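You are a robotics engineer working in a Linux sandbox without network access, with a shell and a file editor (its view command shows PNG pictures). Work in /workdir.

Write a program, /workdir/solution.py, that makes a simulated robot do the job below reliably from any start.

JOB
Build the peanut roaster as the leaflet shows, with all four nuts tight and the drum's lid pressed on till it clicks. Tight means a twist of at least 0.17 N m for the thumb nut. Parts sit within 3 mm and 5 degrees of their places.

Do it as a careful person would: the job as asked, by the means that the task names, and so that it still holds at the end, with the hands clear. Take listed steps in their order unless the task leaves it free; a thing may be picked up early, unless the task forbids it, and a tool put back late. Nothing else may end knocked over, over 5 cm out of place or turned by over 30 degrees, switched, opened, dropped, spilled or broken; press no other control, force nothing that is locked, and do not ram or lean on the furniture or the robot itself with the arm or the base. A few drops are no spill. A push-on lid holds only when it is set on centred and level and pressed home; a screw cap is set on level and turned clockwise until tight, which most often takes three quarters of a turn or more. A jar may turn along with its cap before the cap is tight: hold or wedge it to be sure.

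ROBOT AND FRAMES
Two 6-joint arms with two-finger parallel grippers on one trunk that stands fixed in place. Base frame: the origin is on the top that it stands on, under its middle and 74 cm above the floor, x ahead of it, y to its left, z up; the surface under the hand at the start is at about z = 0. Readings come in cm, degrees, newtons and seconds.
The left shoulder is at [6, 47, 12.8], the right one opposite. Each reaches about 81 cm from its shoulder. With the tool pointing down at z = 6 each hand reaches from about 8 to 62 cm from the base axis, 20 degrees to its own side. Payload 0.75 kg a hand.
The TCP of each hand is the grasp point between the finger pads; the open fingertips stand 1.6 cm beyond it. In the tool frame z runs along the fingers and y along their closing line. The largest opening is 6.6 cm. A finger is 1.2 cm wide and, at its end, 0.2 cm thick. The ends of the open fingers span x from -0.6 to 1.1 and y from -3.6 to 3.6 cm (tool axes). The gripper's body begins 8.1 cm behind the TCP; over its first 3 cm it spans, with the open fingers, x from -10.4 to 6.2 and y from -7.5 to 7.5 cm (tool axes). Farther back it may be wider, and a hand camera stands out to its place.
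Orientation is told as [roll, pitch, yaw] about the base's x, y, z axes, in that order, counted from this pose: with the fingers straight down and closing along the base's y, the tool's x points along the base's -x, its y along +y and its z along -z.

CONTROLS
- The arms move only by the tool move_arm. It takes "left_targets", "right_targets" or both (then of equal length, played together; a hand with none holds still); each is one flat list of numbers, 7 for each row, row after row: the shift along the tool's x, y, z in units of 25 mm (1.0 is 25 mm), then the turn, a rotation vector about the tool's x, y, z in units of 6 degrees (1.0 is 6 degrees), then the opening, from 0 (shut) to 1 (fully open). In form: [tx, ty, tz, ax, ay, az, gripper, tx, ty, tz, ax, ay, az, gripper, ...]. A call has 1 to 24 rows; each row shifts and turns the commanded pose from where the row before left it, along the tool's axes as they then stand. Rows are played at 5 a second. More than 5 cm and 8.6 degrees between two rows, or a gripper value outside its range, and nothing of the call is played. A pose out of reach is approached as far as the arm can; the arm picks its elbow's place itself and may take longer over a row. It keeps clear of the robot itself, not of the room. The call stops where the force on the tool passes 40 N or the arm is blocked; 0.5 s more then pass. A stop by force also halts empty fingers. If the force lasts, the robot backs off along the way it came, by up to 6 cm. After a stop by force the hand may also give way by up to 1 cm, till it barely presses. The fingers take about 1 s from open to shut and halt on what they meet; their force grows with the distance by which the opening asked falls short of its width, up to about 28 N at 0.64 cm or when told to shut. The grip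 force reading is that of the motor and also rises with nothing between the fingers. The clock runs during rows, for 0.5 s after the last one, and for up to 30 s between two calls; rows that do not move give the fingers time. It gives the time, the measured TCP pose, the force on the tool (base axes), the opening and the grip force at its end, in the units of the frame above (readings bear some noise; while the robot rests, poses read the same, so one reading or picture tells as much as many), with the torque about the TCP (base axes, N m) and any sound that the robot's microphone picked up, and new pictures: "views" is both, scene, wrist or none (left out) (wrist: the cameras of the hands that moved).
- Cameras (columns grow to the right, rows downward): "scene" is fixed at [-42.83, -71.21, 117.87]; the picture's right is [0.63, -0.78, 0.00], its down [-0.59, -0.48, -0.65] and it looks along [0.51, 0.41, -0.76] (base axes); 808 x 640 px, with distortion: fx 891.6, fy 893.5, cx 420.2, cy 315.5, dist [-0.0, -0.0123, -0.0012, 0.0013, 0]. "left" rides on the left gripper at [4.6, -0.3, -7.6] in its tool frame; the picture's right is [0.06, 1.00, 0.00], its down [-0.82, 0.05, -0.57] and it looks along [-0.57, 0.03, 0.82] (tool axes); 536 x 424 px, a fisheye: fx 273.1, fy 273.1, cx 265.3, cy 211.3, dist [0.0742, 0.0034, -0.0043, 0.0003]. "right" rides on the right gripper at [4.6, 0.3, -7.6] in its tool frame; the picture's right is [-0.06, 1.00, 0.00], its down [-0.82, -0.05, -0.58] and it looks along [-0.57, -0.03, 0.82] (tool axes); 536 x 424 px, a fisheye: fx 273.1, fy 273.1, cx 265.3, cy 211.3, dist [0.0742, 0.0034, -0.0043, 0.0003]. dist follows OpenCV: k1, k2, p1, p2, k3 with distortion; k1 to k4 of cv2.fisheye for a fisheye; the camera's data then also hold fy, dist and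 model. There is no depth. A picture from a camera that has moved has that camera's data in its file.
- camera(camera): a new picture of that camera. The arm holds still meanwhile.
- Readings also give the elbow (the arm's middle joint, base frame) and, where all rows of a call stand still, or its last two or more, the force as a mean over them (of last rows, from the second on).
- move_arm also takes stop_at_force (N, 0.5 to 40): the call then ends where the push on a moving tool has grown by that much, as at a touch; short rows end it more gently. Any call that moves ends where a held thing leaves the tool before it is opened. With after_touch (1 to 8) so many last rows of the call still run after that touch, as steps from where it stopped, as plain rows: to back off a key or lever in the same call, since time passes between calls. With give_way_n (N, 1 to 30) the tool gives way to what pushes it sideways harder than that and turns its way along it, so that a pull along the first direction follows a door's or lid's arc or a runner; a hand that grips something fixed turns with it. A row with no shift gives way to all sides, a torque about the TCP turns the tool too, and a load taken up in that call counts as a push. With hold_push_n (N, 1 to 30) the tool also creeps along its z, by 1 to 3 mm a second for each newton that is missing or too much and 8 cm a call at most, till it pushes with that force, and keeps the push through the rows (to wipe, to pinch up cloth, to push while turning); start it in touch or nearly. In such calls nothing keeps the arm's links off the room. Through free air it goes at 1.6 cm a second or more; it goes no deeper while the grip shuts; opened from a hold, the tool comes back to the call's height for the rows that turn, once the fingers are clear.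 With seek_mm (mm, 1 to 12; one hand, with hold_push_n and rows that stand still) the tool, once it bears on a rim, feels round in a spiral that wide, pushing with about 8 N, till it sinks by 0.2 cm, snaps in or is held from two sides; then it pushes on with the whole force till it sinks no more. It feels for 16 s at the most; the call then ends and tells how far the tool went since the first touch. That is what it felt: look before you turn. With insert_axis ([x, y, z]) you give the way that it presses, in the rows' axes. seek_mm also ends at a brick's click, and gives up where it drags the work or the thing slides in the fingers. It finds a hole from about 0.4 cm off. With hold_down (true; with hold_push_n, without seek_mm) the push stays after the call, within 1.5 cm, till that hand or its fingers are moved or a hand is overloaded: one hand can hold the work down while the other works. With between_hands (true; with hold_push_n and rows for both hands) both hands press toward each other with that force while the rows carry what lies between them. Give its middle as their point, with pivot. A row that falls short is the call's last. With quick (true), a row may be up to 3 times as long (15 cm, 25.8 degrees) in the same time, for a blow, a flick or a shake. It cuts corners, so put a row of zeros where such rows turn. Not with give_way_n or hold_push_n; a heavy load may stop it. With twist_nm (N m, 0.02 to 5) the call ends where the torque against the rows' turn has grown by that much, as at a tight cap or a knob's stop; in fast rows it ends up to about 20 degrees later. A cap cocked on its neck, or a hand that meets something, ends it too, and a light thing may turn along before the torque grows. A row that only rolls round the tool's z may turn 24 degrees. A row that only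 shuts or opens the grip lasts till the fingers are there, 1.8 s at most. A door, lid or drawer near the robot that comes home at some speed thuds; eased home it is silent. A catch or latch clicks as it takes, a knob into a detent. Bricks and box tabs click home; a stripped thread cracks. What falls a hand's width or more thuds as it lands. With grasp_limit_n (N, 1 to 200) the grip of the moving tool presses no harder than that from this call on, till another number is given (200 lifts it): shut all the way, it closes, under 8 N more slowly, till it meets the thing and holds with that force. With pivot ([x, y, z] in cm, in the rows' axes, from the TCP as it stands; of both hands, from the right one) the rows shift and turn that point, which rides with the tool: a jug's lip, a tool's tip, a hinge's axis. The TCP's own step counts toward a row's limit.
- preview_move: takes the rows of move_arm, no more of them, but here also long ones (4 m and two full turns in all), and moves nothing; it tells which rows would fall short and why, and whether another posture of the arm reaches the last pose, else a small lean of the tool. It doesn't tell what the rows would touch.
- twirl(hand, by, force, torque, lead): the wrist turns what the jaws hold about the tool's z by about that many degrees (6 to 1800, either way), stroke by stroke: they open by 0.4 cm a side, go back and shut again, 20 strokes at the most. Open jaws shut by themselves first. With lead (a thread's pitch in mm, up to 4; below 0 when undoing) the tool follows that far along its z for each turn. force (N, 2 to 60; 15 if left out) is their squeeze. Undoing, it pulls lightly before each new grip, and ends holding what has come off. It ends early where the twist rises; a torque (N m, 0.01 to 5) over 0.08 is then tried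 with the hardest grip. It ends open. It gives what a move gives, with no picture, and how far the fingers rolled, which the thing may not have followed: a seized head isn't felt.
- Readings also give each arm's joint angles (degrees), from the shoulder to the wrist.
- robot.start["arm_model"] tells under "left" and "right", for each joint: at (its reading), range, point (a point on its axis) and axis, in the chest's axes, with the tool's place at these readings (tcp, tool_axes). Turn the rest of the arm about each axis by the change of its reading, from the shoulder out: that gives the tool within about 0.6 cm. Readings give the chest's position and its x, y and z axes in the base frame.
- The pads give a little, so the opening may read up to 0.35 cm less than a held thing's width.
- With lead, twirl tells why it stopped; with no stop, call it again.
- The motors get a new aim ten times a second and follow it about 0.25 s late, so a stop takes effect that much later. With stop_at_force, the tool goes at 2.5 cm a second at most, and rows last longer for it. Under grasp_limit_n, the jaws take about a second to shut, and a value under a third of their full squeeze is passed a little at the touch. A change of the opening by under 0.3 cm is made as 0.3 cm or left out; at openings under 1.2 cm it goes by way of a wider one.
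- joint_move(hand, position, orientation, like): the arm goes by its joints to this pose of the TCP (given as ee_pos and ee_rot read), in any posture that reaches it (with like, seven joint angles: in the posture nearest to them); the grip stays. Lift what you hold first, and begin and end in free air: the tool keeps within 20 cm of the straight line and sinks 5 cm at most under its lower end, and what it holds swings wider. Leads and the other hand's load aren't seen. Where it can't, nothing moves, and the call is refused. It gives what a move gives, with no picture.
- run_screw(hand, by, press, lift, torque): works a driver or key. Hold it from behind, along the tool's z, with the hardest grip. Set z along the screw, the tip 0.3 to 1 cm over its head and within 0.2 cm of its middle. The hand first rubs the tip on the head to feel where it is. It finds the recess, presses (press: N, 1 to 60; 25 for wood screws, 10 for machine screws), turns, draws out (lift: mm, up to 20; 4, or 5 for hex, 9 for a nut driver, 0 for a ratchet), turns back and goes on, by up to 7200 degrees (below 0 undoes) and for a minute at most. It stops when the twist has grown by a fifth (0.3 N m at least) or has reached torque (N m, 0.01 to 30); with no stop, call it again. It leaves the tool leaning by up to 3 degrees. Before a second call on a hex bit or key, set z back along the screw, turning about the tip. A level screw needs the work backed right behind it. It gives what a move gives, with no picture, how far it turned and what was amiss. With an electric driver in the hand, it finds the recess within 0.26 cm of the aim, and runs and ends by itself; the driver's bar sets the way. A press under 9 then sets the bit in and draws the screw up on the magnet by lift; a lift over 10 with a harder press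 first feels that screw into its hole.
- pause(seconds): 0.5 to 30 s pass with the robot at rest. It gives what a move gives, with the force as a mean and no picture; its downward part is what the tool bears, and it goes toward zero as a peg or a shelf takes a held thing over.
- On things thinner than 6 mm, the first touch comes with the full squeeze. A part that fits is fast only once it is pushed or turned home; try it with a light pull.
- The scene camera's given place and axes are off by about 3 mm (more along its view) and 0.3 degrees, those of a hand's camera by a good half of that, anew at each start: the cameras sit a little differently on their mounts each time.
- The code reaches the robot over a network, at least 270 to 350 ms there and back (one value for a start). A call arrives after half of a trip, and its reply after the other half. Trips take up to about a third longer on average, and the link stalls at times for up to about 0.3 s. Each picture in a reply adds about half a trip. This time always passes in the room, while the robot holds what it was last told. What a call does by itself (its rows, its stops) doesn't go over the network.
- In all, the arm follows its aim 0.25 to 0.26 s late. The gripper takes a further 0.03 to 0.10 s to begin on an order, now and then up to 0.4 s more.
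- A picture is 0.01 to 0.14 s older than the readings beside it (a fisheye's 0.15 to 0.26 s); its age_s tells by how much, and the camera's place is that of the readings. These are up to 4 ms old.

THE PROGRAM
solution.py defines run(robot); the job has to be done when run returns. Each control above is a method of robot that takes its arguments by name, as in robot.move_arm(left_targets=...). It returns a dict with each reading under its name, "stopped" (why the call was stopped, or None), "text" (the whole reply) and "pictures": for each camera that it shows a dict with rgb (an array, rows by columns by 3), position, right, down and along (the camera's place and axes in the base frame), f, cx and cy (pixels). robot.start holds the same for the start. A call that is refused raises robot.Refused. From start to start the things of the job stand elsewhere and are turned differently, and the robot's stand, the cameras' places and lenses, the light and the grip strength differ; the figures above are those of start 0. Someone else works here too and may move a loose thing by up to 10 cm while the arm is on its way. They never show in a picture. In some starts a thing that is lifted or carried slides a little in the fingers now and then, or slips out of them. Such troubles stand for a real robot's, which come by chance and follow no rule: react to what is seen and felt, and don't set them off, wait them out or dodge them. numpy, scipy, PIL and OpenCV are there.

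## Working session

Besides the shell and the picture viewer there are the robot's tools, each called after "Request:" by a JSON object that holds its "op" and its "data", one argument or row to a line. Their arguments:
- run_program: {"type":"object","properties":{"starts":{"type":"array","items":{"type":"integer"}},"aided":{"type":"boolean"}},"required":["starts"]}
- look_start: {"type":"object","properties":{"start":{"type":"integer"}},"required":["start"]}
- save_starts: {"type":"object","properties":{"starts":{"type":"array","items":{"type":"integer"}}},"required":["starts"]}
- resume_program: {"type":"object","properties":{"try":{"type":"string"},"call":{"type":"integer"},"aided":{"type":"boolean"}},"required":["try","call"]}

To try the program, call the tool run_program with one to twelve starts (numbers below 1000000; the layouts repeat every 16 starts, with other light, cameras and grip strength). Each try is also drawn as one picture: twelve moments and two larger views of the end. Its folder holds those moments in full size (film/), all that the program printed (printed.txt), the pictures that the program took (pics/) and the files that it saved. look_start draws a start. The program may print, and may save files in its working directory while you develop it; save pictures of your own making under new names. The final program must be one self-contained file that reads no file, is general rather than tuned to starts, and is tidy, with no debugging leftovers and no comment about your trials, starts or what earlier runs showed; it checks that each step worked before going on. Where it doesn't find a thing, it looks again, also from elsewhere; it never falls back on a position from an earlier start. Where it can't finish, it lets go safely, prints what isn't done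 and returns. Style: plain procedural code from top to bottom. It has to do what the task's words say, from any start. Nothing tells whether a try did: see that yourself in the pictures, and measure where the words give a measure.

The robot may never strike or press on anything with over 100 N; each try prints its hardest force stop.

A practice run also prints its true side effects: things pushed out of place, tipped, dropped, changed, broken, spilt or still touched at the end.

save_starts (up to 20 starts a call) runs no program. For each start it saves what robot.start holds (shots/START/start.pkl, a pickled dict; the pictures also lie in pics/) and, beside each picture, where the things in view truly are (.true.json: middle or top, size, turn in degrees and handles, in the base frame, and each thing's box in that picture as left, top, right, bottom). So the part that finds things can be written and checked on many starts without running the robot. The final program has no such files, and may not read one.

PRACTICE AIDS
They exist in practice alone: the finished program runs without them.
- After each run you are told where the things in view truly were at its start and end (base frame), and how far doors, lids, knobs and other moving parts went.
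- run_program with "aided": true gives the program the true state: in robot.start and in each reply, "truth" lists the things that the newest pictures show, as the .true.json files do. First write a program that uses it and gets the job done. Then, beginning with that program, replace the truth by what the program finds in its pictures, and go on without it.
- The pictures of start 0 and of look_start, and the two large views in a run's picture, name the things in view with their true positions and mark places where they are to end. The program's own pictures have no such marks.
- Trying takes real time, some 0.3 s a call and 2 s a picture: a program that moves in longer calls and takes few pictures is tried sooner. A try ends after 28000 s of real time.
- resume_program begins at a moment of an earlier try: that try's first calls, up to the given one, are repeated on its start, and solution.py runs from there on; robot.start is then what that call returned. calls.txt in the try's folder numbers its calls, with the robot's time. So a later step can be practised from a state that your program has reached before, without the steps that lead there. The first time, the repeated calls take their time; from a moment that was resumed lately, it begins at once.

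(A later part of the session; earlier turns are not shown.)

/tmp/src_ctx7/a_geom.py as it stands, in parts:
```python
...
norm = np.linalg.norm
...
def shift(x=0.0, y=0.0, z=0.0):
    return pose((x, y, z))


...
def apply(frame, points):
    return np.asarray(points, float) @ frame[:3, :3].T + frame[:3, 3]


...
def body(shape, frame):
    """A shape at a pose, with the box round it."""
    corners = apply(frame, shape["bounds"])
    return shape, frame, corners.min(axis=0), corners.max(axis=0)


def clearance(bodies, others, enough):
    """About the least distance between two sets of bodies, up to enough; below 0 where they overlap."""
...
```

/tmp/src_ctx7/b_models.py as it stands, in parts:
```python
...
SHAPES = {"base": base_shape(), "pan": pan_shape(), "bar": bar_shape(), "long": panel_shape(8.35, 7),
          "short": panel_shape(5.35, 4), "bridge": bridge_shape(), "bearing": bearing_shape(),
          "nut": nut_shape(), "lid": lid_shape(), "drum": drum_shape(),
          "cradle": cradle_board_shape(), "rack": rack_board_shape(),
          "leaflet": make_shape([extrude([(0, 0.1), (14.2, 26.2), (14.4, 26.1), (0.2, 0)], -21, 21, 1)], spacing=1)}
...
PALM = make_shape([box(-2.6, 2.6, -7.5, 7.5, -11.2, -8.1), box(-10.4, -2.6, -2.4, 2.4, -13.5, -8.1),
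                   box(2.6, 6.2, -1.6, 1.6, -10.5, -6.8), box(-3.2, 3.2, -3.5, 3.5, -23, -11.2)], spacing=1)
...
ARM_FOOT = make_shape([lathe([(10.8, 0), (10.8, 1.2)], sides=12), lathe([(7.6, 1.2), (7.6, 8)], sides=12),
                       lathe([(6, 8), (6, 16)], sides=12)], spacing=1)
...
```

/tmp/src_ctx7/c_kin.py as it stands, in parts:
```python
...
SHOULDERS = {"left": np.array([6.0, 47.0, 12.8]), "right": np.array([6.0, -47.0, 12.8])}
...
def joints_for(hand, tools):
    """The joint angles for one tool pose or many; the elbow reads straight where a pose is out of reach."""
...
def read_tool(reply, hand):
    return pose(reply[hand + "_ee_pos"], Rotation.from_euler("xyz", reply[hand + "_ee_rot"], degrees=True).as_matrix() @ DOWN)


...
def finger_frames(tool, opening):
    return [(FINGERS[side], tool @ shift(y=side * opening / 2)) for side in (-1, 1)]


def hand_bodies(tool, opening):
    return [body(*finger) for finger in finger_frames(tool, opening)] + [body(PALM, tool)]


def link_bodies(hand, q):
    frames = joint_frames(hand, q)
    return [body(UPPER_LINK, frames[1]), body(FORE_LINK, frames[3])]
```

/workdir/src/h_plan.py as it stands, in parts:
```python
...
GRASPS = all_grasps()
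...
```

```bash
cd /workdir && cat dev/n.sh dev/tr.sh dev/t.sh; cat dev/replay.py; cat dev/calls.py | head -40; cat dev/state.py
```

```text
#!/bin/sh
# notes of a run between two call numbers, compact
awk -v a=$2 -v b=$3 '{n=substr($1,2)+0; if(n>=a&&n<=b) print}' /workdir/runs/$1/notes.txt | grep -vE "${X:-cam (left|right)|\] base }" | sed -E 's/ +/ /g; s/\[ /[/g; s/ \]/]/g; s/ aim-q.*dq \[[^]]*\]//; s/([ [-])0\./\1./g' | cut -c1-${W:-130}
#!/bin/sh
# troubles of runs, counted, in order of first appearance
for r in "$@"; do echo "== $r"; grep -E "TROUBLE|STOPPED|REFUSED|CLEAR|WIDE|DRAG" /workdir/runs/$r/notes.txt | sed -E 's/ +/ /g; s/\[ /[/g; s/ \]/]/g; s/WIDE.*/WIDE/; s/TROUBLE //' | awk '{k=$0; sub(/^\[[0-9]+ [0-9]+s\] /,"",k); n=substr($1,2); if(!(k in c)) o[++m]=k; c[k]++; if(c[k]<7) w[k]=w[k]" "n} END{for(i=1;i<=m;i++) print c[o[i]]"x "substr(o[i],1,90)" @"w[o[i]]}'; done
#!/bin/sh
# one line per event
for r in "$@"; do echo "== $r"; grep -E "PICK|TROUBLE|RESULT|STOPPED|REFUSED|FOUND|NUT H|LID|\] t[0-9]" /workdir/runs/$r/notes.txt | sed -E 's/ +/ /g; s/\[ /[/g; s/ \]/]/g' | awk '{k=$0; sub(/^\[[0-9]+ [0-9]+s\]/,"",k); if(!(k in seen)) print; seen[k]=1}' | cut -c1-${W:-110}; done
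"""load a run's views and a dump; all src loaded"""
import glob,pickle,os,sys
for _f in sorted(glob.glob('/workdir/src/[a-y]_*.py')): exec(open(_f).read())
exec(open('/workdir/dev/state.py').read())
_t=open('/workdir/dev/load.py').read().split('\n',2)[2];exec(_t)
np.set_printoptions(suppress=True,linewidth=220,precision=2)
VERB=[1]
def note(*w):
    if VERB[0]: print(*[("%.2f"%x) if isinstance(x,float) else x for x in w])
class Run:
    def __init__(s,name):
        s.d=f'/workdir/runs/{name}';s.L=pickle.load(open(s.d+'/log.pkl','rb'));s.files={}
        fs={c:sorted(glob.glob(f'{s.d}/pics/*_{c}.png'),key=lambda f:int(os.path.basename(f).split('_')[0])) for c in ('left','right','scene')}
        first=s.L['start']
        if 'left' in first['pictures'] and first['time']<0.2:
            for c,p in first['pictures'].items(): p['rgb']=cv2.imread(fs[c].pop(0))[:,:,::-1].copy()
        else:
            first=pickle.load(open('/workdir/shots/%s/start.pkl'%name.split('start')[1],'rb'))
            for c in fs:
                k=sum(c in (r.get('pictures') or {}) for _,_,r in s.L['calls']);fs[c]=fs[c][len(fs[c])-k:]
        last=s.L['start'];s.replies={0:last}
        for i,(nm,kw,r) in enumerate(s.L['calls']):
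            if 'time' in r: last=r
            s.replies[i+1]=last
            for c,p in (r.get('pictures') or {}).items(): s.files[i+1]=(c,p,fs[c].pop(0),r)
        connect(Fake(first));DEVLOG['calls']=s.L['calls']
    def dump(s,n):
        w,arms,hues,r=pickle.load(open(f'{s.d}/dump_{n}.pkl','rb'))
        WORLD.update(w);TABLE_HUES.update(hues)
        for h in HANDS: ARMS[h].update(arms[h])
        ROBOT['reply']=s.replies[n]
    def at(s,n): ROBOT['reply']=s.replies[n]
    def view(s,n):
        c,p,f,r=s.files[n];p=dict(p,rgb=cv2.imread(f)[:,:,::-1].copy());s.at(n)
        return dict(view_from(None if c=='scene' else c,p),n=n,truth=r.get('truth'))
    def truth(s,n,word):
        for k in range(n,0,-1):
            t=[t for t in s.L['calls'][k-1][2].get('truth') or [] if word in t['name']]
            if t: return t
DEVLOG={'calls':[]}
def save(name,ims,cols=None):
    cols=cols or len(ims);ims=list(ims)+[np.zeros_like(ims[0])]*(-len(ims)%cols)
    cv2.imwrite(f'/workdir/viz/{name}.png',np.vstack([np.hstack(ims[i:i+cols]) for i in range(0,len(ims),cols)])[:,:,::-1])
import pickle,sys,numpy as np,re
np.set_printoptions(suppress=True,linewidth=220,precision=2)
L=pickle.load(open(f'/workdir/runs/{sys.argv[1]}/log.pkl','rb'));a,b=int(sys.argv[2]),int(sys.argv[3]);key=sys.argv[4] if len(sys.argv)>4 else None
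for i,(n,kw,r) in enumerate(L['calls']):
    if a<=i+1<=b:
        hs=[h for h in('left','right') if h+'_targets' in kw or kw.get('hand')==h]
        extra=[l for l in r.get('text','').split('\n') if not re.match(r'(left|right)_|time|chest|(left|right) joints allow',l)]
        print(i+1,n,r.get('time'),{k:(v if 'targets' not in k else len(v)//7) for k,v in kw.items() if k!='views'},extra if n!='camera' else '',r.get('refused',''))
        for h in hs:
            if h+'_ee_pos' in r: print('    ',h,r[h+'_ee_pos'],r[h+'_ee_rot'],'F',r[h+'_ft_force'],'T',r[h+'_ft_torque'],'w',r[h+'_grip_width'],r[h+'_finger_force'],r[h+'_joint angles'])
        if key and n!='camera':
            for t in r.get('truth') or []:
                if key in t['name']: print('      ',{k:v for k,v in t.items() if k not in('size','box')})


def tru(hand, p=None):
    p = p or ARMS[hand]["held"]["part"]
    ts = [t for t in ROBOT["reply"].get("truth") or [] if norm(np.array(t["centre"]) - apply(p["pose"], SHAPES[p["kind"]]["middle"])) < 1.2 and "base" not in t["name"]]
    return (ts[0]["foot_top_z"], ts[0]["tilt"], ts[0]["yaw"]) if ts else ""


def state_key():
    import hashlib
    r = ROBOT["reply"]
    return "/workdir/cache/st_%s.pkl" % hashlib.md5(repr([r["time"], r["left_ee_pos"], r["right_ee_pos"]]).encode()).hexdigest()[:12]


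def checkpoint(tag):
    import pickle
    call("pause", seconds=0.5)
    arms = {h: {k: v for k, v in ARMS[h].items() if k != "optics"} for h in HANDS}
    lens = {h: {k: v for k, v in ARMS[h]["optics"]["lens"].items() if k != "rgb"} for h in HANDS}
    WORLD["time"] = ROBOT["reply"]["time"]
    pickle.dump((WORLD, arms, TABLE_HUES, lens, tag), open(state_key(), "wb"))
    note("CHECKPOINT", tag)


def begin(robot):
    """-> tag of the checkpoint resumed from, or None"""
    import pickle
    if robot.start["time"] > 0.2:
        ROBOT.update(link=robot, reply=robot.start)
        import glob
        states = [pickle.load(open(f, "rb")) for f in glob.glob("/workdir/cache/st_*.pkl")]
        w, arms, hues, lens, tag = min(states, key=lambda s: sum(np.abs(s[1][h]["aim"] - read_joints(h)).sum() for h in HANDS) + abs(s[0].get("time", robot.start["time"] + 2) - robot.start["time"]))
        WORLD.update(w); TABLE_HUES.update(hues); ARMS.update(arms)
        for h in HANDS: ARMS[h]["optics"] = make_view(dict(lens[h], rgb=np.zeros((424, 536, 3), np.uint8)))
        return tag
    connect(robot)
    cached_survey()


def dump():
    import pickle
    arms = {h: {k: v for k, v in ARMS[h].items() if k != "optics"} for h in HANDS}
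    r = {k: v for k, v in ROBOT["reply"].items() if k != "pictures"}
    pickle.dump((WORLD, arms, TABLE_HUES, r), open("dump_%d.pkl" % len(DEVLOG["calls"]), "wb"))


TRUE_KINDS = {'roaster base':'base','ash pan':'pan','grate bar':'bar','long side panel':'long','short end panel':'short','red bridge':'bridge','brass bearing':'bearing','roasting drum':'drum','thumb nut':'nut'}


def truth_miss(part):
    import itertools
    r = next((c[2] for c in DEVLOG["calls"][::-1] if c[2].get("truth")), {})
    ts = [t for t in r.get("truth") or [] if TRUE_KINDS.get(t["name"]) == part["kind"]]
    if not ts: return ""
    t = min(ts, key=lambda t: norm(np.array(t["centre"]) - middle_of(part)))
    d = middle_of(part) - t["centre"]
    return "true %s tilt %s" % (np.round(d, 1), t["tilt"]) if norm(d) < 4 or part["kind"] != "nut" else ""
```

```bash
cd /workdir && dev/tr.sh 022_start7 022_start8 022_start9 022_start11; dev/n.sh 022_start7 985 1030 | head -60
```

```text
== 022_start7
1x the short has slid in the fingers @ 251
1x STOPPED move_arm stopped in row 5 (right hand): the held thing left the tool; the commande @ 314
1x the bridge slipped out @ 314
2x the nut slipped out @ 529 845
1x STOPPED move_arm stopped in row 5 (left hand): the held thing left the tool; the commanded @ 530
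1x STOPPED move_arm stopped in row 8 (left hand): the held thing left the tool; the commanded @ 845
1x STOPPED move_arm stopped in row 16 (left hand): the arm was blocked (arm near the robot's  @ 1017
1x the left arm did not arrive: stopped in row 16 (left hand): the arm was blocked (arm near  @ 1018
24x the left arm did not arrive: out of reach @ 1020 1022 1024 1026 1028 1030
3x REFUSED joint_move it found no way there; nothing moved @ 1025 1031 1033
5x the bearing was not where it had been seen @ 1043 1059 1076 1097 1133
== 022_start8
1x the short has slid in the fingers @ 251
2x STOPPED move_arm stopped in row 5 (right hand): the held thing left the tool; the commande @ 290 335
1x the short slipped out @ 290
1x the bridge slipped out @ 335
1x the nut was not where it had been seen @ 575
2x the nut is not yet tight @ 1024 1072
1x STOPPED move_arm stopped in row 7 (left hand): the held thing left the tool; the commanded @ 1097
1x the left hand was stopped at a nut @ 1101
30x the bearing was not where it had been seen @ 1173 1188 1203 1218 1233 1248
== 022_start9
1x STOPPED move_arm stopped in row 5 (right hand): the held thing left the tool; the commande @ 70
1x the bar slipped out @ 70
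5x the long did not go in @ 222 243 269 281 327
1x the short did not go in @ 375
1x STOPPED move_arm stopped in row 1 (right hand): the held thing left the tool; the commande @ 482
1x the bridge slipped out @ 486
8x the nut was not where it had been seen @ 857 871 887 901 915 1105
2x the left arm did not arrive: out of reach @ 880 1098
1x STOPPED move_arm stopped in row 24 (left hand): the arm was blocked (arm near the robot's  @ 1095
1x the left arm did not arrive: stopped in row 24 (left hand): the arm was blocked (arm near  @ 1096
1x STOPPED move_arm stopped in row 5 (left hand): the arm was blocked (upper arm on something @ 1135
1x STOPPED move_arm stopped in row 6 (left hand): the held thing left the tool; the commanded @ 1301
1x the bearing slipped out @ 1301
30x the bearing was not where it had been seen @ 1343 1358 1374 1390 1405 1420
1x STOPPED move_arm stopped in row 3 (left hand): the force on the tool passed its limit at 4 @ 1651
== 022_start11
1x the long did not go in @ 207
1x the nut was not where it had been seen @ 569
1x the drum has slid in the fingers @ 1183
29x there is no place to put the drum down @ 1183 1183 1183 1183 1183 1183
[986 1771s] look nut merit .77 .50 moved [. -.02 . .11 -.11 .01]
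[986 1771s] c [.22 -.01] 7.44 lead -.50 Tz .02 w 3.31 .10 [] [([35.2, 1.0], -93.0)] []
[988 1775s] firm -25 [. .55] 2.16 
[992 1778s] NUT HEIGHT 7.15 .50
[993 1781s] CHECKPOINT ('done', 'nut')
[993 1781s] PICK bearing left [35.39 22.08 .91] 8.86 final w 2.20
[995 1784s] look bearing merit .96 .57 moved [.16 -.04 -.02 -.23 .52 -.62]
[998 1788s] look bearing merit .98 .61 moved [-.1 -.09 .12 -.23 .53 -2.42]
[998 1788s] reach bearing [-.2 .03 .01 -1.7 -.56 -1.3] [-2.4, .3, 5.3]
[999 1790s] shut bearing 2.14 32.80
[1003 1802s] q [-73.24 45.05 45.57 39.17 77.86 -78.07]
[1005 1802s] held bearing .52 1373 grip change [. .01 .01 .59 .45 .44] []
[1005 1802s] off [-.12 .08 3.39 .19 .67 -1.16]
[1006 1806s] near [.2 .02 3.81 -.83 -.59 -.] [-.14 -1.26 -.32 .38 -.04 -.19]
[1007 1810s] slide None 1.80 -> [.01 -.02 1.72 .84 .1 -.02] F [-.9, 4.0, .0] ([11.7, 14.6], 1, -92.0)
[1008 1812s] home [.07 -.04 .24 .01 -.17 -.11] [4.3, -11.6, -.7] ([10.2, 13.1], 1, -92.0)
[1009 1814s] home [.1 -.09 -.02 -.13 -.56 -.12] [-.3, .2, 3.5] ([10.0, 12.9], 1, -92.0)
[1011 1814s] held bearing .61 1061 grip change [-.04 .03 .01 .06 -.51 .23] []
[1011 1814s] off [.13 -.04 .03 . -1.07 -.61]
[1015 1818s] RESULT bearing .60 1078 [.09 -.04 -.04 -.46 -.14 -.27]
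[1016 1821s] CHECKPOINT ('done', 'bearing')
[1016 1821s] PICK bearing left [19.01 38.02 .08] 2.48 final w 2.20
[1017 1821s] STOPPED move_arm stopped in row 16 (left hand): the arm was blocked (arm near the robot's body); the commanded pose i
[1018 1828s] TROUBLE the left arm did not arrive: stopped in row 16 (left hand): the arm was blocked (arm near the robot's body); 
[1018 1828s] PICK bearing left [19.01 38.02 .08] 4.66 final w 2.20
[1020 1834s] TROUBLE the left arm did not arrive: out of reach
[1020 1834s] PICK bearing left [19.01 38.02 .08] 7.48 final w 2.20
[1022 1836s] TROUBLE the left arm did not arrive: out of reach
[1022 1836s] PICK bearing left [19.01 38.02 .08] 9.57 final w 2.20
[1024 1841s] TROUBLE the left arm did not arrive: out of reach
[1024 1841s] PICK bearing left [19.01 38.02 .08] 11.98 final w 2.20
[1025 1841s] REFUSED joint_move it found no way there; nothing moved
[1026 1844s] TROUBLE the left arm did not arrive: out of reach
[1026 1844s] PICK bearing left [19.01 38.02 .08] 14.16 final w 2.20
[1028 1850s] TROUBLE the left arm did not arrive: out of reach
[1028 1850s] PICK bearing left [19.01 38.02 .08] 16.98 final w 2.20
[1030 1853s] TROUBLE the left arm did not arrive: out of reach
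[1030 1853s] PICK bearing left [19.01 38.02 .08] 19.07 final w 2.20
```

```bash
cd /workdir && python dev/calls.py 022_start7 1010 1024 | cut -c1-330
```

```text
1010 camera None {'camera': 'left'}  
1011 camera None {'camera': 'right'}  
1012 move_arm 1816.7 {'left_targets': 1} [] 
     left [35.16, -6.43, 10.71] [-2.2, -41.8, 3.0] F [-0.5, -1.1, 1.3] T [0.06, 0.03, 0.11] w 3.65 0.1 [73.5, 46.6, 0.0, 50.0, -41.6, 73.9, 84.2]
1013 move_arm 1818.5 {'left_targets': 5} [] 
     left [34.89, -6.67, 16.86] [-2.8, -41.7, 2.2] F [-2.2, 8.5, -2.1] T [-0.06, -0.05, -0.06] w 3.65 0.0 [73.7, 45.3, 0.0, 40.7, -39.8, 80.9, 76.6]
1014 camera None {'camera': 'left'}  
1015 camera None {'camera': 'right'}  
1016 pause 1821.3 {'seconds': 0.5} [] 
1017 move_arm 1825.6 {'left_targets': 16} ['stops so far: 1', "stopped in row 16 (left hand): the arm was blocked (arm near the robot's body); the commanded pose is now the measured one"] 
     left [19.14, 37.5, 12.03] [1.5, 3.1, 58.1] F [1.2, 0.0, -2.4] T [-0.05, -0.07, 0.01] w 6.61 0.0 [32.0, -34.1, 0.0, 141.6, 3.3, 74.0, 89.1]
1018 move_arm 1827.5 {'left_targets': 5} ['stops so far: 1'] 
     left [24.22, 33.86, 17.04] [-1.7, -1.6, 49.3] F [-1.0, 2.6, -1.5] T [-0.06, -0.07, 0.02] w 6.61 0.1 [37.2, -25.7, 0.0, 126.1, -1.5, 77.9, 86.7]
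1019 joint_move 1828.7 {'hand': 'left', 'position': [24.35921720149555, 33.760772562669736, 17.394623809881697], 'like': [37.2, -25.7, 0.0, 126.1, -1.5, 77.9, 86.7], 'orientation': [-2.4675751243102684, -1.662060610006917, 49.31885896139663]} ['stops so far: 1'] 
     left [24.25, 33.84, 17.02] [-1.6, -1.6, 49.1] F [0.2, 0.2, -0.3] T [-0.02, 0.05, 0.0] w 6.61 0.1 [37.1, -25.6, 0.0, 126.0, -1.5, 77.9, 86.5]
1020 move_arm 1833.8 {'left_targets': 21} ["left hand out of reach, approached as far as the arm can: row 21 (row 21: the arm would meet the robot's body; short by 0.6 cm and 8.0 degrees)", 'stops so far: 1'] 
     left [18.21, 37.17, 8.67] [-1.8, -2.9, -112.7] F [2.2, -2.2, 1.2] T [0.1, 0.05, 0.0] w 6.61 0.1 [34.8, -32.6, 0.0, 147.6, 3.4, 66.2, -79.4]
1021 joint_move 1835.0 {'hand': 'left', 'position': [18.39417359717584, 37.030978601915606, 8.90179241353994], 'like': [34.8, -32.6, 0.0, 147.6, 3.4, 66.2, -79.4], 'orientation': [-1.2673857935745634, -3.0404746022036466, -112.71624920033506]} ['stops so far: 1'] 
     left [18.23, 37.18, 8.69] [-1.8, -2.9, -112.7] F [0.7, -1.1, 0.6] T [0.03, 0.05, 0.01] w 6.61 0.2 [34.7, -32.6, 0.0, 147.6, 3.4, 66.2, -79.4]
1022 move_arm 1836.0 {'left_targets': 5} ["left hand out of reach, approached as far as the arm can: row 1 (row 1: the arm would meet the robot's body; short by 0.9 cm and 6.0 degrees)", 'stops so far: 1'] 
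     left [18.19, 37.16, 8.66] [-1.7, -2.3, -112.5] F [-1.2, 0.1, 0.5] T [-0.01, 0.01, 0.02] w 6.61 0.1 [35.6, -32.6, 0.0, 147.6, 2.8, 66.2, -78.2]
1023 joint_move 1837.2 {'hand': 'left', 'position': [18.373302483431114, 37.01962183100865, 8.891686819710557], 'like': [35.6, -32.6, 0.0, 147.6, 2.8, 66.2, -78.2], 'orientation': [-1.1687173684747345, -2.445325493227215, -112.51269809864718]} ['stops so far: 1'] 
     left [18.2, 37.18, 8.65] [-1.7, -2.3, -112.6] F [0.0, -0.8, -0.1] T [0.07, 0.07, -0.04] w 6.61 0.0 [35.5, -32.6, 0.0, 147.6, 2.9, 66.2, -78.4]
1024 move_arm 1841.0 {'left_targets': 22} ["left hand out of reach, approached as far as the arm can: row 15 (row 15: the arm would meet the robot's body; short by 0.0 cm and 8.0 degrees)", 'stops so far: 1'] 
     left [17.07, 38.53, 7.7] [17.6, -0.8, -4.5] F [-1.1, 2.0, -0.7] T [-0.07, -0.03, -0.01] w 6.61 0.1 [54.5, -26.0, 0.0, 147.4, -12.4, 72.2, 55.3]
```

```bash
cd /workdir && cat > /tmp/body.py <<'E'
import glob,pickle,re
exec(open('/workdir/dev/replay.py').read())
seen=[]
for f in sorted(glob.glob('/workdir/runs/*/log.pkl')):
    try: L=pickle.load(open(f,'rb'))
    except Exception as e: continue
    for i,(n,kw,r) in enumerate(L['calls']):
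        t=r.get('text','')
        if n=='move_arm' and ("robot's" in t or 'out of reach' in t or 'blocked' in t):
            l=[x for x in t.split('\n') if "robot's" in x or 'out of reach' in x or 'blocked' in x][0]
            h='left' if 'left hand' in l else 'right'
            tool=read_tool(r,h);q=joints_for(h,tool)
            if any(np.abs(q-s).max()<2 for s in seen): continue
            seen.append(q)
            hb=hand_bodies(tool,r[h+'_grip_width']);lb=link_bodies(h,q)
            foot=[body(ARM_FOOT,shift(*SHOULDERS[h][:2]))]
            pts=np.vstack([apply(tool,PALM['corners'])]);d=norm(pts-SHOULDERS[h],axis=1)
            print(f.split('/')[-2],i+1,h,q.round(0),tool[:3,3].round(1),'foot %.1f'%clearance(hb,foot,12),'upper %.1f'%clearance(hb,lb[:1],12),'fore-foot %.1f'%clearance(lb[1:],foot,12),re.sub(r'.*?\((row \d+: )?(?!left|right)','',l)[:60])
E
python /tmp/body.py 2>&1 | cut -c1-210
```

```text
Traceback (most recent call last):
  File "/tmp/body.py", line 7, in <module>
    for i,(n,kw,r) in enumerate(L['calls']):
                                ~^^^^^^^^^
TypeError: list indices must be integers or slices, not str
```

```bash
cd /workdir && sed -i "s/enumerate(L\['calls'\])/enumerate(L['calls'] if isinstance(L,dict) else [])/" /tmp/body.py && python /tmp/body.py 2>&1 | cut -c1-210
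```

```text
010_start1 95 right [ 57.  42.  54.   9.  69. -38.] [36.3  4.3  8.8] foot 12.0 upper 12.0 fore-foot 12.0 the arm can't take that pose from this posture; short by 0.0
016_start1 129 left [-50.  24.  83.  -2.  73. -98.] [35.4 11.6  8.7] foot 12.0 upper 12.0 fore-foot 12.0 hand on something outside); the commanded pose is now the me
019_start0 659 left [-62. -22. 119.   1.  82. -23.] [17.6 25.4 19.4] foot 10.6 upper 12.0 fore-foot 12.0 upper arm on something outside); the commanded pose is now t
019_start0 661 left [-62. -22. 122.   1.  81. -19.] [17.2 26.4 17.9] foot 10.3 upper 12.0 fore-foot 12.0 upper arm on something outside); the commanded pose is now t
019_start0 663 left [-62. -22. 124.   2.  81. -15.] [17.  27.4 16.8] foot 9.8 upper 12.0 fore-foot 12.0 upper arm on something outside); the commanded pose is now t
019_start0 667 left [-64. -22. 129.   3.  81.  -7.] [15.9 29.4 14.5] foot 8.0 upper 12.0 fore-foot 12.0 upper arm on something outside); the commanded pose is now t
019_start0 671 left [-64. -22. 130.   4.  82.  -4.] [15.6 30.2 13.9] foot 7.3 upper 12.0 fore-foot 12.0 upper arm on something outside); the commanded pose is now t
019_start0 675 left [-64. -22. 132.   4.  81.  -2.] [15.2 30.9 13.1] foot 6.7 upper 12.0 fore-foot 12.0 upper arm on something outside); the commanded pose is now t
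022_start5 286 right [ 57.  58.  13.  -0. 112. -36.] [36.7 -0.1 13.4] foot 12.0 upper 12.0 fore-foot 12.0 the arm is stretched; short by 0.7 cm and 0.0 degrees)
022_start7 1017 left [-32. -34. 142.  -3.  74. -89.] [19.1 37.5 12. ] foot 4.0 upper 12.0 fore-foot 12.0 arm near the robot's body); the commanded pose is now the me
022_start7 1020 left [-35. -33. 148.  -4.  66.  79.] [18.2 37.2  8.7] foot 1.8 upper 12.0 fore-foot 10.1 the arm would meet the robot's body; short by 0.6 cm and 8.0
022_start7 1024 left [-54. -26. 147.  12.  72. -55.] [17.1 38.5  7.7] foot 2.7 upper 9.8 fore-foot 9.5 the arm would meet the robot's body; short by 0.0 cm and 8.0
022_start7 1026 left [-32. -34. 147.  -4.  68. -91.] [18.4 37.7  9.2] foot 2.0 upper 12.0 fore-foot 10.6 the arm would meet the robot's body; short by 1.0 cm and 0.0
022_start7 1028 left [-34. -33. 148.  -4.  66.  59.] [18.1 37.5  8.5] foot 1.7 upper 10.7 fore-foot 9.9 the arm would meet the robot's body; short by 0.0 cm and 4.0
022_start7 1032 left [-52. -27. 148.  11.  72. -50.] [17.  38.8  7.6] foot 2.2 upper 11.1 fore-foot 9.4 the arm would meet the robot's body; short by 0.0 cm and 6.0
022_start7 1040 left [  2. -19. 148. -31.  71. -42.] [20.  37.8  7.3] foot 3.0 upper 11.2 fore-foot 7.9 the arm would meet the robot's body; short by 0.6 cm and 0.0
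022_start7 1041 left [  2. -11. 151. -33.  62. -37.] [20.3 37.9  3.5] foot 2.4 upper 10.9 fore-foot 6.9 the arm would meet the robot's body; short by 0.5 cm and 0.0
022_start7 1052 left [-67. -19. 142.  17.  79.  18.] [16.8 36.6  9. ] foot 3.1 upper 12.0 fore-foot 10.5 the arm would meet the robot's body; short by 0.3 cm and 4.0
022_start7 1056 left [  1. -19. 148. -31.  72. 136.] [19.7 37.3  7.6] foot 3.1 upper 11.6 fore-foot 8.0 the arm would meet the robot's body; short by 0.7 cm and 0.0
022_start7 1057 left [  0. -11. 152. -34.  62. 142.] [19.6 37.4  3.6] foot 2.1 upper 10.5 fore-foot 6.7 the arm would meet the robot's body; short by 0.5 cm and 0.0
022_start7 1069 left [-52. -31. 145.   3.  74. -45.] [15.6 36.5  9.5] foot 2.6 upper 11.3 fore-foot 10.8 the arm would meet the robot's body; short by 0.4 cm and 8.0
022_start7 1086 left [-75. -22. 146.  23.  79. -99.] [16.6 37.3  9.1] foot 1.7 upper 11.3 fore-foot 8.7 the arm would meet the robot's body; short by 0.4 cm and 8.0
022_start7 1090 left [-69. -23. 146.  20.  78. -78.] [16.5 37.7  8.6] foot 2.1 upper 11.0 fore-foot 8.9 the arm would meet the robot's body; short by 0.2 cm and 7.0
022_start7 1106 left [-55. -31. 145.   4.  74.  94.] [15.1 36.1  9.6] foot 2.3 upper 12.0 fore-foot 10.8 the arm would meet the robot's body; short by 0.8 cm and 8.0
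022_start7 1108 left [-56. -31. 145.   4.  74.  92.] [15.2 36.2  9.6] foot 2.3 upper 12.0 fore-foot 10.7 the arm would meet the robot's body; short by 0.8 cm and 6.0
022_start7 1110 left [-56. -30. 145.   5.  74.  84.] [15.3 36.3  9.5] foot 2.4 upper 12.0 fore-foot 10.6 the arm would meet the robot's body; short by 0.3 cm and 8.0
022_start7 1114 left [-56. -30. 145.   5.  74.  82.] [15.2 36.3  9.5] foot 2.4 upper 12.0 fore-foot 10.6 the arm would meet the robot's body; short by 1.0 cm and 7.0
022_start7 1122 left [-55. -31. 145.   5.  74.  80.] [15.2 36.3  9.5] foot 2.4 upper 12.0 fore-foot 10.6 the arm would meet the robot's body; short by 0.1 cm and 6.0
022_start9 855 left [-39. -28. 154.  -2.  57. -15.] [16.7 37.6  4.6] foot 2.0 upper 11.8 fore-foot 7.6 the arm would meet the robot's body; short by 0.7 cm and 0.0
022_start9 869 left [-42. -31. 156.  -0.  56.  20.] [16.4 37.5  4.5] foot 1.7 upper 11.5 fore-foot 6.9 the arm would meet the robot's body; short by 0.5 cm and 0.0
022_start9 880 left [-39. -31. 145.  -3.  72. -58.] [17.3 36.8  9.7] foot 2.1 upper 11.2 fore-foot 11.1 the arm would meet the robot's body; short by 0.6 cm and 4.0
022_start9 884 left [-42. -38. 147.  -1.  72.  55.] [16.2 37.3 10.1] foot 1.7 upper 10.4 fore-foot 11.6 the arm would meet the robot's body; short by 0.9 cm and 0.0
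022_start9 899 left [-36. -33. 157.  -5.  55.  -2.] [16.5 37.4  4.6] foot 1.5 upper 11.3 fore-foot 6.4 the arm would meet the robot's body; short by 0.8 cm and 0.0
022_start9 913 left [-36. -32. 157.  -6.  55.  29.] [16.4 37.4  4.5] foot 1.4 upper 11.1 fore-foot 6.4 the arm would meet the robot's body; short by 0.8 cm and 0.0
022_start9 1095 left [-42. -38. 141.  -1.  78. 125.] [17.1 36.7 13.2] foot 2.2 upper 11.4 fore-foot 12.0 arm near the robot's body); the commanded pose is now the me
022_start9 1098 left [-41. -35. 148.  -1.  68. -38.] [17.  37.3  9. ] foot 2.6 upper 12.0 fore-foot 10.6 the arm would meet the robot's body; short by 0.7 cm and 8.0
022_start9 1103 left [-42. -36. 149.  -1.  68.  56.] [16.6 37.1  8.9] foot 1.1 upper 10.6 fore-foot 10.5 the arm would meet the robot's body; short by 0.6 cm and 0.0
022_start9 1117 left [ -38.  -39.  148.   -3.   72. -125.] [16.3 37.9 10.1] foot 1.7 upper 10.3 fore-foot 11.5 the arm would meet the robot's body; short by 0.8 cm and 0.0
022_start9 1118 left [ -38.  -38.  150.   -3.   69. -125.] [16.4 37.9  9.1] foot 1.4 upper 10.3 fore-foot 10.6 the arm would meet the robot's body; short by 0.8 cm and 0.0
022_start9 1132 left [-42. -40. 148.  -1.  72. 130.] [16.  37.5 10.3] foot 1.3 upper 8.9 fore-foot 11.8 the arm would meet the robot's body; short by 1.2 cm and 0.0
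022_start9 1135 left [-42. -41. 139.  -1.  84. 131.] [16.1 37.4 15.1] foot 3.2 upper 10.9 fore-foot 12.0 upper arm on something outside); the commanded pose is now t
```

```bash
cd /workdir && dev/n.sh 022_start8 1165 1206 | head -40; dev/n.sh 022_start8 570 590 | head; python dev/calls.py 022_start8 1168 1173 bearing| cut -c1-250
```

```text
[1167 1958s] look bearing merit .94 .65 moved [-.03 -.05 .06 -1.43 -.16 .27]
[1170 1962s] look bearing merit 1.00 .68 moved [-.01 . .02 .14 .04 -.25]
[1170 1962s] reach bearing [.14 .06 -.01 -.06 -.04 -.06] [.5, 1.1, 2.0]
[1171 1964s] shut bearing 3.09 32.10
[1173 1967s] TROUBLE the bearing was not where it had been seen
[1180 1976s] FOUND bearing .88 [26.2 49.03 1.09] tilt 89.27 true [. -. .] tilt 90
[1180 1976s] PICK bearing left [26.2 49.03 1.09] 14.61 stopover w 2.20
[1182 1982s] look bearing merit .97 .67 moved [-.02 .03 .02 .18 .24 -.67]
[1185 1986s] look bearing merit 1.02 .70 moved [.03 -.02 .03 -.08 -.18 .38]
[1185 1986s] reach bearing [.05 .13 .03 .56 .01 -.3] [1.1, .9, 4.2]
[1186 1988s] shut bearing 3.12 32.40
[1188 1991s] TROUBLE the bearing was not where it had been seen
[1195 1999s] FOUND bearing .87 [25.99 49.23 1.05] tilt 89.37 true [.1 -. -.] tilt 90
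[1195 1999s] PICK bearing left [25.99 49.23 1.05] 18.06 stopover w 2.20
[1197 2005s] look bearing merit .96 .67 moved [.02 .01 .03 -.62 .11 -.42]
[1200 2009s] look bearing merit .99 .68 moved [-.01 .03 -.02 .49 -.07 .09]
[1200 2009s] reach bearing [-.03 .06 -.02 -.04 -.16 -.12] [.7, .0, 2.5]
[1201 2011s] shut bearing 3.12 32.40
[1203 2014s] TROUBLE the bearing was not where it had been seen
[571 1013s] look nut merit .79 .50 moved [-.23 .14 -.02 -.04 -. -.01]
[574 1017s] look nut merit -.12 .01 moved [-.01 -.03 -. .01 -.03 .]
[575 1019s] TROUBLE the nut was not where it had been seen
[582 1028s] FOUND nut .85 [21.13 -5.59 -.03] tilt 1.68 
[582 1028s] PICK nut right [21.13 -5.59 -.03] 2.41 final w 2.40
[584 1032s] look nut merit .81 .52 moved [.02 .01 .02 -.12 -1.59 -.06]
[587 1036s] look nut merit .87 .57 moved [.04 -.01 .09 .18 -.43 .05]
[587 1036s] reach nut [.01 -.1 .1 -.21 -.2 .12] [.1, .6, 1.0]
[588 1038s] shut nut 2.27 31.50
1168 move_arm 1960.5 {'left_targets': 5} [] 
     left [27.44, 50.92, 4.44] [2.4, 28.3, 40.3] F [0.8, -0.3, 2.4] T [-0.04, 0.1, 0.02] w 4.39 0.0 [-17.8, 4.9, 0.0, 127.4, 8.5, 75.2, 17.7]
       {'name': 'brass bearing', 'centre': [27.2, 50.0, 1.1], 'yaw': 2.0, 'tilt': 90, 'foot_top_z': [0.0, 2.2]}
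       {'name': 'brass bearing', 'centre': [31.4, -5.8, 11.4], 'yaw': -91.0, 'tilt': 0, 'foot_top_z': [10.0, 12.8]}
1169 move_arm 1962.1 {'left_targets': 4} [] 
     left [27.31, 50.83, 1.45] [2.1, 28.4, 39.8] F [0.5, 1.1, 2.0] T [-0.02, 0.15, -0.04] w 4.39 0.1 [-17.8, 9.2, 0.0, 129.3, 8.9, 69.1, 16.2]
       {'name': 'brass bearing', 'centre': [27.2, 50.0, 1.1], 'yaw': 2.0, 'tilt': 90, 'foot_top_z': [0.0, 2.2]}
       {'name': 'brass bearing', 'centre': [31.4, -5.8, 11.4], 'yaw': -91.0, 'tilt': 0, 'foot_top_z': [10.0, 12.8]}
1170 camera None {'camera': 'left'}  
1171 move_arm 1964.0 {'left_targets': 1} [] 
     left [27.36, 50.72, 1.41] [2.1, 28.4, 39.5] F [0.5, 0.2, 3.5] T [-0.03, 0.1, -0.03] w 3.09 32.1 [-17.6, 9.2, 0.0, 129.3, 8.9, 69.1, 16.2]
       {'name': 'brass bearing', 'centre': [27.2, 50.0, 1.1], 'yaw': -27.0, 'tilt': 90, 'foot_top_z': [0.0, 2.2]}
       {'name': 'brass bearing', 'centre': [31.4, -5.8, 11.4], 'yaw': -91.0, 'tilt': 0, 'foot_top_z': [10.0, 12.8]}
1172 move_arm 1965.5 {'left_targets': 1} [] 
     left [27.34, 50.71, 1.37] [2.2, 28.5, 39.6] F [0.5, 0.6, 1.8] T [-0.05, 0.08, 0.02] w 3.71 0.1 [-17.6, 9.4, 0.0, 129.3, 8.9, 69.1, 16.2]
       {'name': 'brass bearing', 'centre': [27.2, 50.0, 1.1], 'yaw': 39.0, 'tilt': 90, 'foot_top_z': [0.0, 2.2]}
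       {'name': 'brass bearing', 'centre': [31.4, -5.8, 11.4], 'yaw': -91.0, 'tilt': 0, 'foot_top_z': [10.0, 12.8]}
1173 move_arm 1967.3 {'left_targets': 5} [] 
     left [27.07, 50.71, 7.44] [2.6, 28.7, 39.9] F [0.3, -0.8, -3.5] T [0.01, -0.11, 0.0] w 3.71 0.0 [-17.5, 0.6, 0.0, 125.8, 8.2, 81.5, 18.4]
       {'name': 'brass bearing', 'centre': [27.2, 50.0, 1.1], 'yaw': 39.0, 'tilt': 90, 'foot_top_z': [0.0, 2.2]}
       {'name': 'brass bearing', 'centre': [31.4, -5.8, 11.4], 'yaw': -91.0, 'tilt': 0, 'foot_top_z': [10.0, 12.8]}
```

```bash
cd /workdir && dev/n.sh 022_start9 1295 1376 | head -50
```

```text
[1296 2350s] look bearing merit .95 .61 moved [.01 -.03 .06 .18 .18 .07]
[1296 2350s] reach bearing [.18 .06 -.08 .21 -.19 .29] [-1.0, 1.1, 6.6]
[1297 2352s] shut bearing 2.16 32.90
[1301 2362s] STOPPED move_arm stopped in row 6 (left hand): the held thing left the tool; the commanded pose is now the measured o
[1301 2365s] TROUBLE the bearing slipped out
[1309 2376s] FOUND bearing .86 [34.63 14.65 1.09] tilt 88.94 true [. . .] tilt 90
[1309 2376s] PICK bearing left [35.36 22.09 1.] 5.60 final w 2.20
[1311 2381s] look bearing merit .87 .53 moved [.14 .33 -.02 -1.86 .39 -1.16]
[1314 2386s] look bearing merit .95 .60 moved [.01 . -.01 .61 -.31 -.65]
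[1314 2386s] reach bearing [.13 -.1 -.14 1.05 .43 -.18] [3.0, -1.6, 10.8]
[1315 2388s] shut bearing 2.16 32.80
[1320 2400s] q [-76.43 46.17 37.88 27.68 85.64 110.78]
[1322 2400s] held bearing .56 1223 grip change [-.02 .05 -.06 -.51 1.24 -.18] []
[1322 2400s] off [-.32 -.15 3.24 .34 1.34 .62]
[1323 2404s] near [.07 .1 2.65 -.01 -.26 .01] [.04 -2.72 .45 .27 -.42 -.18]
[1324 2408s] slide None 1.80 -> [.06 .02 1.17 -1.63 -.66 .08] F [-1.0, 5.8, -2.0] ([11.2, 14.1], 2, 85.0)
[1325 2410s] home [-.04 .07 -.08 .11 .35 .01] [1.7, -11.5, 1.4] ([10.0, 12.8], 0, 85.0)
[1327 2410s] held bearing .56 1124 grip change [.03 -. .02 -.14 .33 .14] []
[1327 2410s] off [-.09 .07 -.05 .16 .68 -.32]
[1331 2415s] RESULT bearing .60 902 [-.06 .04 . .38 .71 -.14]
[1332 2418s] CHECKPOINT ('done', 'bearing')
[1332 2418s] PICK bearing left [34.63 14.65 1.09] 26.27 stopover w 2.20
[1334 2428s] look bearing merit 1.00 .68 moved [.04 -.01 -.01 -.84 .31 -1.36]
[1337 2434s] look bearing merit .86 .58 moved [.02 -.05 -. -.17 .13 -1.44]
[1337 2434s] reach bearing [-.03 -.02 .24 -1.43 -.3 .84] [-.8, .7, .3]
[1340 2437s] look bearing merit .90 .60 moved [.12 -.01 . -.26 1.1 .02]
[1340 2437s] reach bearing [-.02 .12 -.05 -.51 -.1 -1.16] [1.6, -.3, 1.4]
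[1341 2439s] shut bearing 3.01 33.00
[1343 2442s] TROUBLE the bearing was not where it had been seen
[1350 2454s] FOUND bearing .86 [34.24 14.98 1.08] tilt 90.16 true [.1 .1 -.] tilt 90
[1350 2454s] PICK bearing left [34.24 14.98 1.08] 28.44 stopover w 2.20
[1352 2466s] look bearing merit .92 .64 moved [.04 -.03 -.01 1.98 .46 -1.08]
[1355 2472s] look bearing merit 1.03 .69 moved [.02 .08 -.03 .97 .21 -.17]
[1355 2472s] reach bearing [-.01 -.09 .05 .23 -.88 .05] [2.2, -.3, 2.1]
[1356 2474s] shut bearing 3.09 32.40
[1358 2477s] TROUBLE the bearing was not where it had been seen
[1366 2492s] FOUND bearing .78 [34.27 14.9 1.09] tilt 89.59 true [.1 .1 -.] tilt 90
[1366 2492s] PICK bearing left [34.27 14.9 1.09] 31.77 stopover w 2.20
[1368 2506s] look bearing merit .96 .66 moved [.05 -.02 .01 1.34 .2 .15]
[1371 2512s] look bearing merit 1.02 .70 moved [.01 . -.09 -.34 .39 1.04]
[1371 2512s] reach bearing [.15 -.14 .03 -.92 .26 -1.01] [.9, -.8, 1.4]
[1372 2514s] shut bearing 3.09 32.60
[1374 2518s] TROUBLE the bearing was not where it had been seen
```

```bash
cd /workdir && cat > /tmp/gw.py <<'E'
exec(open('/workdir/dev/replay.py').read())
from collections import Counter
for kind,gs in GRASPS.items():
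    c=Counter()
    for g in gs:
        w=g['width']
        ws=[x for x in np.arange(w+1.4,max(w-.7,0),-.1) if clearance([body(*f) for f in finger_frames(g['frame'],x)],[body(SHAPES[kind],np.eye(4))],0.06)>0.0]
        last=w+1.4
        for x in ws:
            if last-x>.15: break
            last=x
        c[(w,round(last-w,1),g['final'],round(g['cost'],0) if abs(last-w)>.25 else None)]+=1
    print(kind,len(gs),sorted(c.items(),key=str))
E
python /tmp/gw.py | sed 's/np.float64//g'; grep -n "def clearance" -A32 src/a_geom.py
```

```text
bar 1356 [((0.8, (0.1), True, None), 708), ((1.58, (0.1), False, None), 80), ((1.58, (0.8), False, (1.0)), 32), ((1.58, (0.9), False, (1.0)), 60), ((2.0, (0.1), False, None), 476)]
pan 180 [((0.3, (0.1), True, None), 180)]
bridge 264 [((0.75, (0.1), False, None), 64), ((1.36, (0.1), True, None), 44), ((1.36, (0.2), True, None), 4), ((2.0, (0.1), False, None), 80), ((4.14, (0.0), True, None), 4), ((4.14, (0.1), True, None), 68)]
bearing 226 [((2.2, (0.1), False, None), 96), ((2.2, (0.1), True, None), 34), ((2.2, (0.9), False, (1.0)), 12), ((2.2, (0.9), False, (2.0)), 48), ((2.2, (1.1), False, (1.0)), 36)]
nut 1008 [((1.5, (0.1), False, None), 48), ((2.4, (-0.0), False, None), 290), ((2.4, (-0.0), True, None), 90), ((2.4, (-0.1), False, None), 550), ((2.4, (-0.1), True, None), 30)]
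lid 888 [((1.4, (-0.0), True, None), 72), ((1.4, (0.1), True, None), 240), ((4.62, (0.0), False, None), 2), ((4.62, (0.1), False, None), 574)]
drum 770 [((4.06, (0.0), True, None), 141), ((4.06, (0.1), True, None), 629)]
long 366 [((0.3, (0.1), False, None), 126), ((0.3, (0.1), True, None), 156), ((5.1, (0.1), False, None), 84)]
short 454 [((0.3, (0.1), False, None), 154), ((0.3, (0.1), True, None), 216), ((5.1, (0.1), False, None), 84)]
198:def clearance(bodies, others, enough):
199-    """About the least distance between two sets of bodies, up to enough; below 0 where they overlap."""
200-    least, lows, highs = enough, np.array([two[2] for two in others]), np.array([two[3] for two in others])
201-    for one in bodies:
202-        for number in np.nonzero(np.all((one[2] < highs + enough) & (lows < one[3] + enough), axis=1))[0]:
203-            for probe, solid in ((one, others[number]), (others[number], one)):
204-                points = apply(inv(solid[1]) @ probe[1], probe[0]["skin"])
205-                points = points[np.all((points > solid[0]["bounds"][0] - least) & (points < solid[0]["bounds"][-1] + least), axis=1)]
206-                if len(points):
207-                    least = min(least, depth_outside(solid[0], points).min())
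208-            if least < 0:
209-                return least
210-    return least
211-
212-
213-def project(lens, points):
214-    """Pixels of points given in the camera's frame."""
215-    x, y, z = points[..., 0], points[..., 1], points[..., 2]
216-    k = lens["dist"]
217-    if lens["model"] == "fisheye":
218-        radius = np.maximum(np.hypot(x, y), 1e-9)
219-        theta = np.arctan2(radius, z)
220-        t2 = np.minimum(theta * theta, 2.0)
221-        scale = theta * (1 + t2 * (k[0] + t2 * (k[1] + t2 * (k[2] + t2 * k[3])))) / radius
222-        u, v = x * scale, y * scale
223-    else:
224-        z = np.maximum(z, 1e-3)
225-        x, y = x / z, y / z
226-        r2 = np.minimum(x * x + y * y, 1.0)
227-        scale = 1 + r2 * (k[0] + r2 * (k[1] + r2 * k[4]))
228-        u = x * scale + 2 * k[2] * x * y + k[3] * (r2 + 2 * x * x)
229-        v = y * scale + k[2] * (r2 + 2 * y * y) + 2 * k[3] * x * y
230-    return np.stack([lens["f"] * u + lens["cx"], lens["fy"] * v + lens["cy"]], axis=-1)
```

```bash
cd /workdir && dev/n.sh 022_start11 1160 1184 | head -30; dev/n.sh 022_start8 1000 1165 | grep -vE "look nut|\] c " | head -50
```

```text
[1160 2030s] slide [. -.25 .] 1.80 -> [-. .02 2. .44 .79 .47] F [-1.0, 2.1, .9] ([11.9, 14.8], 1, -92.0)
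[1161 2031s] slide [.1 -.25 .] 1.70 -> [.1 .05 1.86 .33 .77 -.01] F [-2.0, 5.7, .2] ([11.7, 14.6], 1, -92.0)
[1162 2033s] home [.06 .11 .07 .5 -.04 .36] [1.4, -1.9, 6.6] ([10.0, 12.8], 0, -92.0)
[1164 2033s] held bearing .57 1026 grip change [.04 -.01 .08 .32 1.05 -.22] []
[1164 2033s] off [.02 .05 .02 .17 1.02 .4]
[1168 2039s] RESULT bearing .53 855 [.03 .01 .01 .14 -.73 -.11]
[1169 2042s] CHECKPOINT ('done', 'bearing')
[1169 2042s] PICK drum left [58.34 36.04 4.36] 7.58 final w 4.06
[1171 2045s] look drum merit .90 .58 moved [.04 -.11 -.07 1.46 -.12 -.08]
[1174 2050s] look drum merit .63 .43 moved [-.04 -.01 .04 .33 .37 .19]
[1174 2050s] reach drum [.1 -.14 -.14 .11 -.49 .27] [1.2, -1.1, 1.3]
[1175 2053s] shut drum 3.90 33.30
[1181 2072s] q [-59.39 29.95 57.83 -13.17 85.52 122.02]
[1183 2072s] held drum .47 3267 grip change [.27 .01 -.29 -.34 -28.55 -.48] [.5]
[1183 2072s] off [.65 -1.07 1.95 2.95 -6.07 -4.63]
[1183 2072s] TROUBLE the drum has slid in the fingers
[1183 2072s] TROUBLE there is no place to put the drum down
[1183 2072s] TROUBLE there is no place to put the drum down
[1183 2072s] TROUBLE there is no place to put the drum down
[1183 2072s] TROUBLE there is no place to put the drum down
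[1183 2072s] TROUBLE there is no place to put the drum down
[1183 2072s] TROUBLE there is no place to put the drum down
[1183 2072s] TROUBLE there is no place to put the drum down
[1183 2072s] TROUBLE there is no place to put the drum down
[1183 2072s] TROUBLE there is no place to put the drum down
[1183 2072s] TROUBLE there is no place to put the drum down
[1183 2072s] TROUBLE there is no place to put the drum down
[1183 2072s] TROUBLE there is no place to put the drum down
[1183 2072s] TROUBLE there is no place to put the drum down
[1183 2072s] TROUBLE there is no place to put the drum down
[1004 1710s] firm 35 [. .04 -.01 .03 .01 .07] 2.26 
[1012 1720s] firm 2 [. -.06 .21 .28 .29 .37] 2.13 
[1020 1730s] firm 5 [. .24 .27 .16 .03 .43] 2.15 
[1024 1733s] NUT HEIGHT 7.27 .54
[1024 1733s] TROUBLE the nut is not yet tight
[1028 1738s] reach nut [.07 .11 -.17 .16 .2 .04] [.4, -1.1, 1.7]
[1059 1783s] firm 5 [. .25 .24 .16 .04 .42] 2.15 
[1068 1794s] firm 12 [. .26 .29 .19 .11 -.03 .42] 2.17 
[1072 1797s] NUT HEIGHT 7.27 .58
[1072 1797s] TROUBLE the nut is not yet tight
[1076 1803s] reach nut [.03 .16 . -.04 .24 .09] [.4, -1.1, 2.7]
[1097 1837s] STOPPED move_arm stopped in row 7 (left hand): the held thing left the tool; the commanded pose is now the measured o
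[1101 1843s] NUT HEIGHT 7.29 .58
[1101 1843s] TROUBLE the left hand was stopped at a nut
[1106 1850s] reach nut [-.07 .07 -.03 -.13 -.78 -.3] [.6, -.6, 1.7]
[1131 1892s] firm -25 [. .38] 2.21 
[1135 1897s] firm -25 [. .37] 2.21 
[1139 1900s] NUT HEIGHT 7.19 .55
[1140 1903s] CHECKPOINT ('done', 'nut')
[1140 1903s] PICK bearing left [35.34 22.01 .96] 4.45 final w 2.20
[1143 1911s] look bearing merit .93 .58 moved [-. -.11 -.05 -1.29 -.22 .03]
[1146 1915s] look bearing merit .99 .62 moved [-.02 .02 .06 .56 -.19 -.29]
[1146 1915s] reach bearing [.15 .13 -.1 -.58 .08 -.58] [-1.6, .1, 6.4]
[1147 1917s] shut bearing 2.15 31.80
[1151 1928s] q [-75.28 44.09 42.15 32.21 85.18 104.82]
[1153 1928s] held bearing .59 1324 grip change [.1 .01 .01 .69 .44 -.09] []
[1153 1928s] off [.18 .13 3.53 .84 -.6 .63]
[1154 1933s] near [-.18 .04 3.02 -.37 .18 -.19] [-.13 -1.85 -.16 .32 -.33 -.33]
[1155 1936s] slide None 1.80 -> [-.05 .03 1.92 .48 .18 .07] F [-1.7, 6.5, .6] ([11.9, 14.7], 1, -90.0)
[1156 1938s] slide None 1.27 -> [-.05 .03 1.46 .65 .27 -.] F [1.1, -1.5, .7] ([11.4, 14.3], 1, -90.0)
[1157 1940s] home [-.05 -.01 .05 -.3 -.16 -.48] [2.5, -9.4, 1.4] ([10.0, 12.8], 1, -91.0)
[1159 1940s] held bearing .63 1151 grip change [-.01 . .07 .58 -.41 .4] []
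[1159 1940s] off [-.02 -.01 -. .41 .24 -.5]
[1163 1945s] RESULT bearing .66 970 [-.01 -.05 .02 -.66 -.62 -.35]
[1164 1948s] CHECKPOINT ('done', 'bearing')
[1164 1948s] PICK bearing left [26.14 49.04 1.18] 11.05 stopover w 2.20
```

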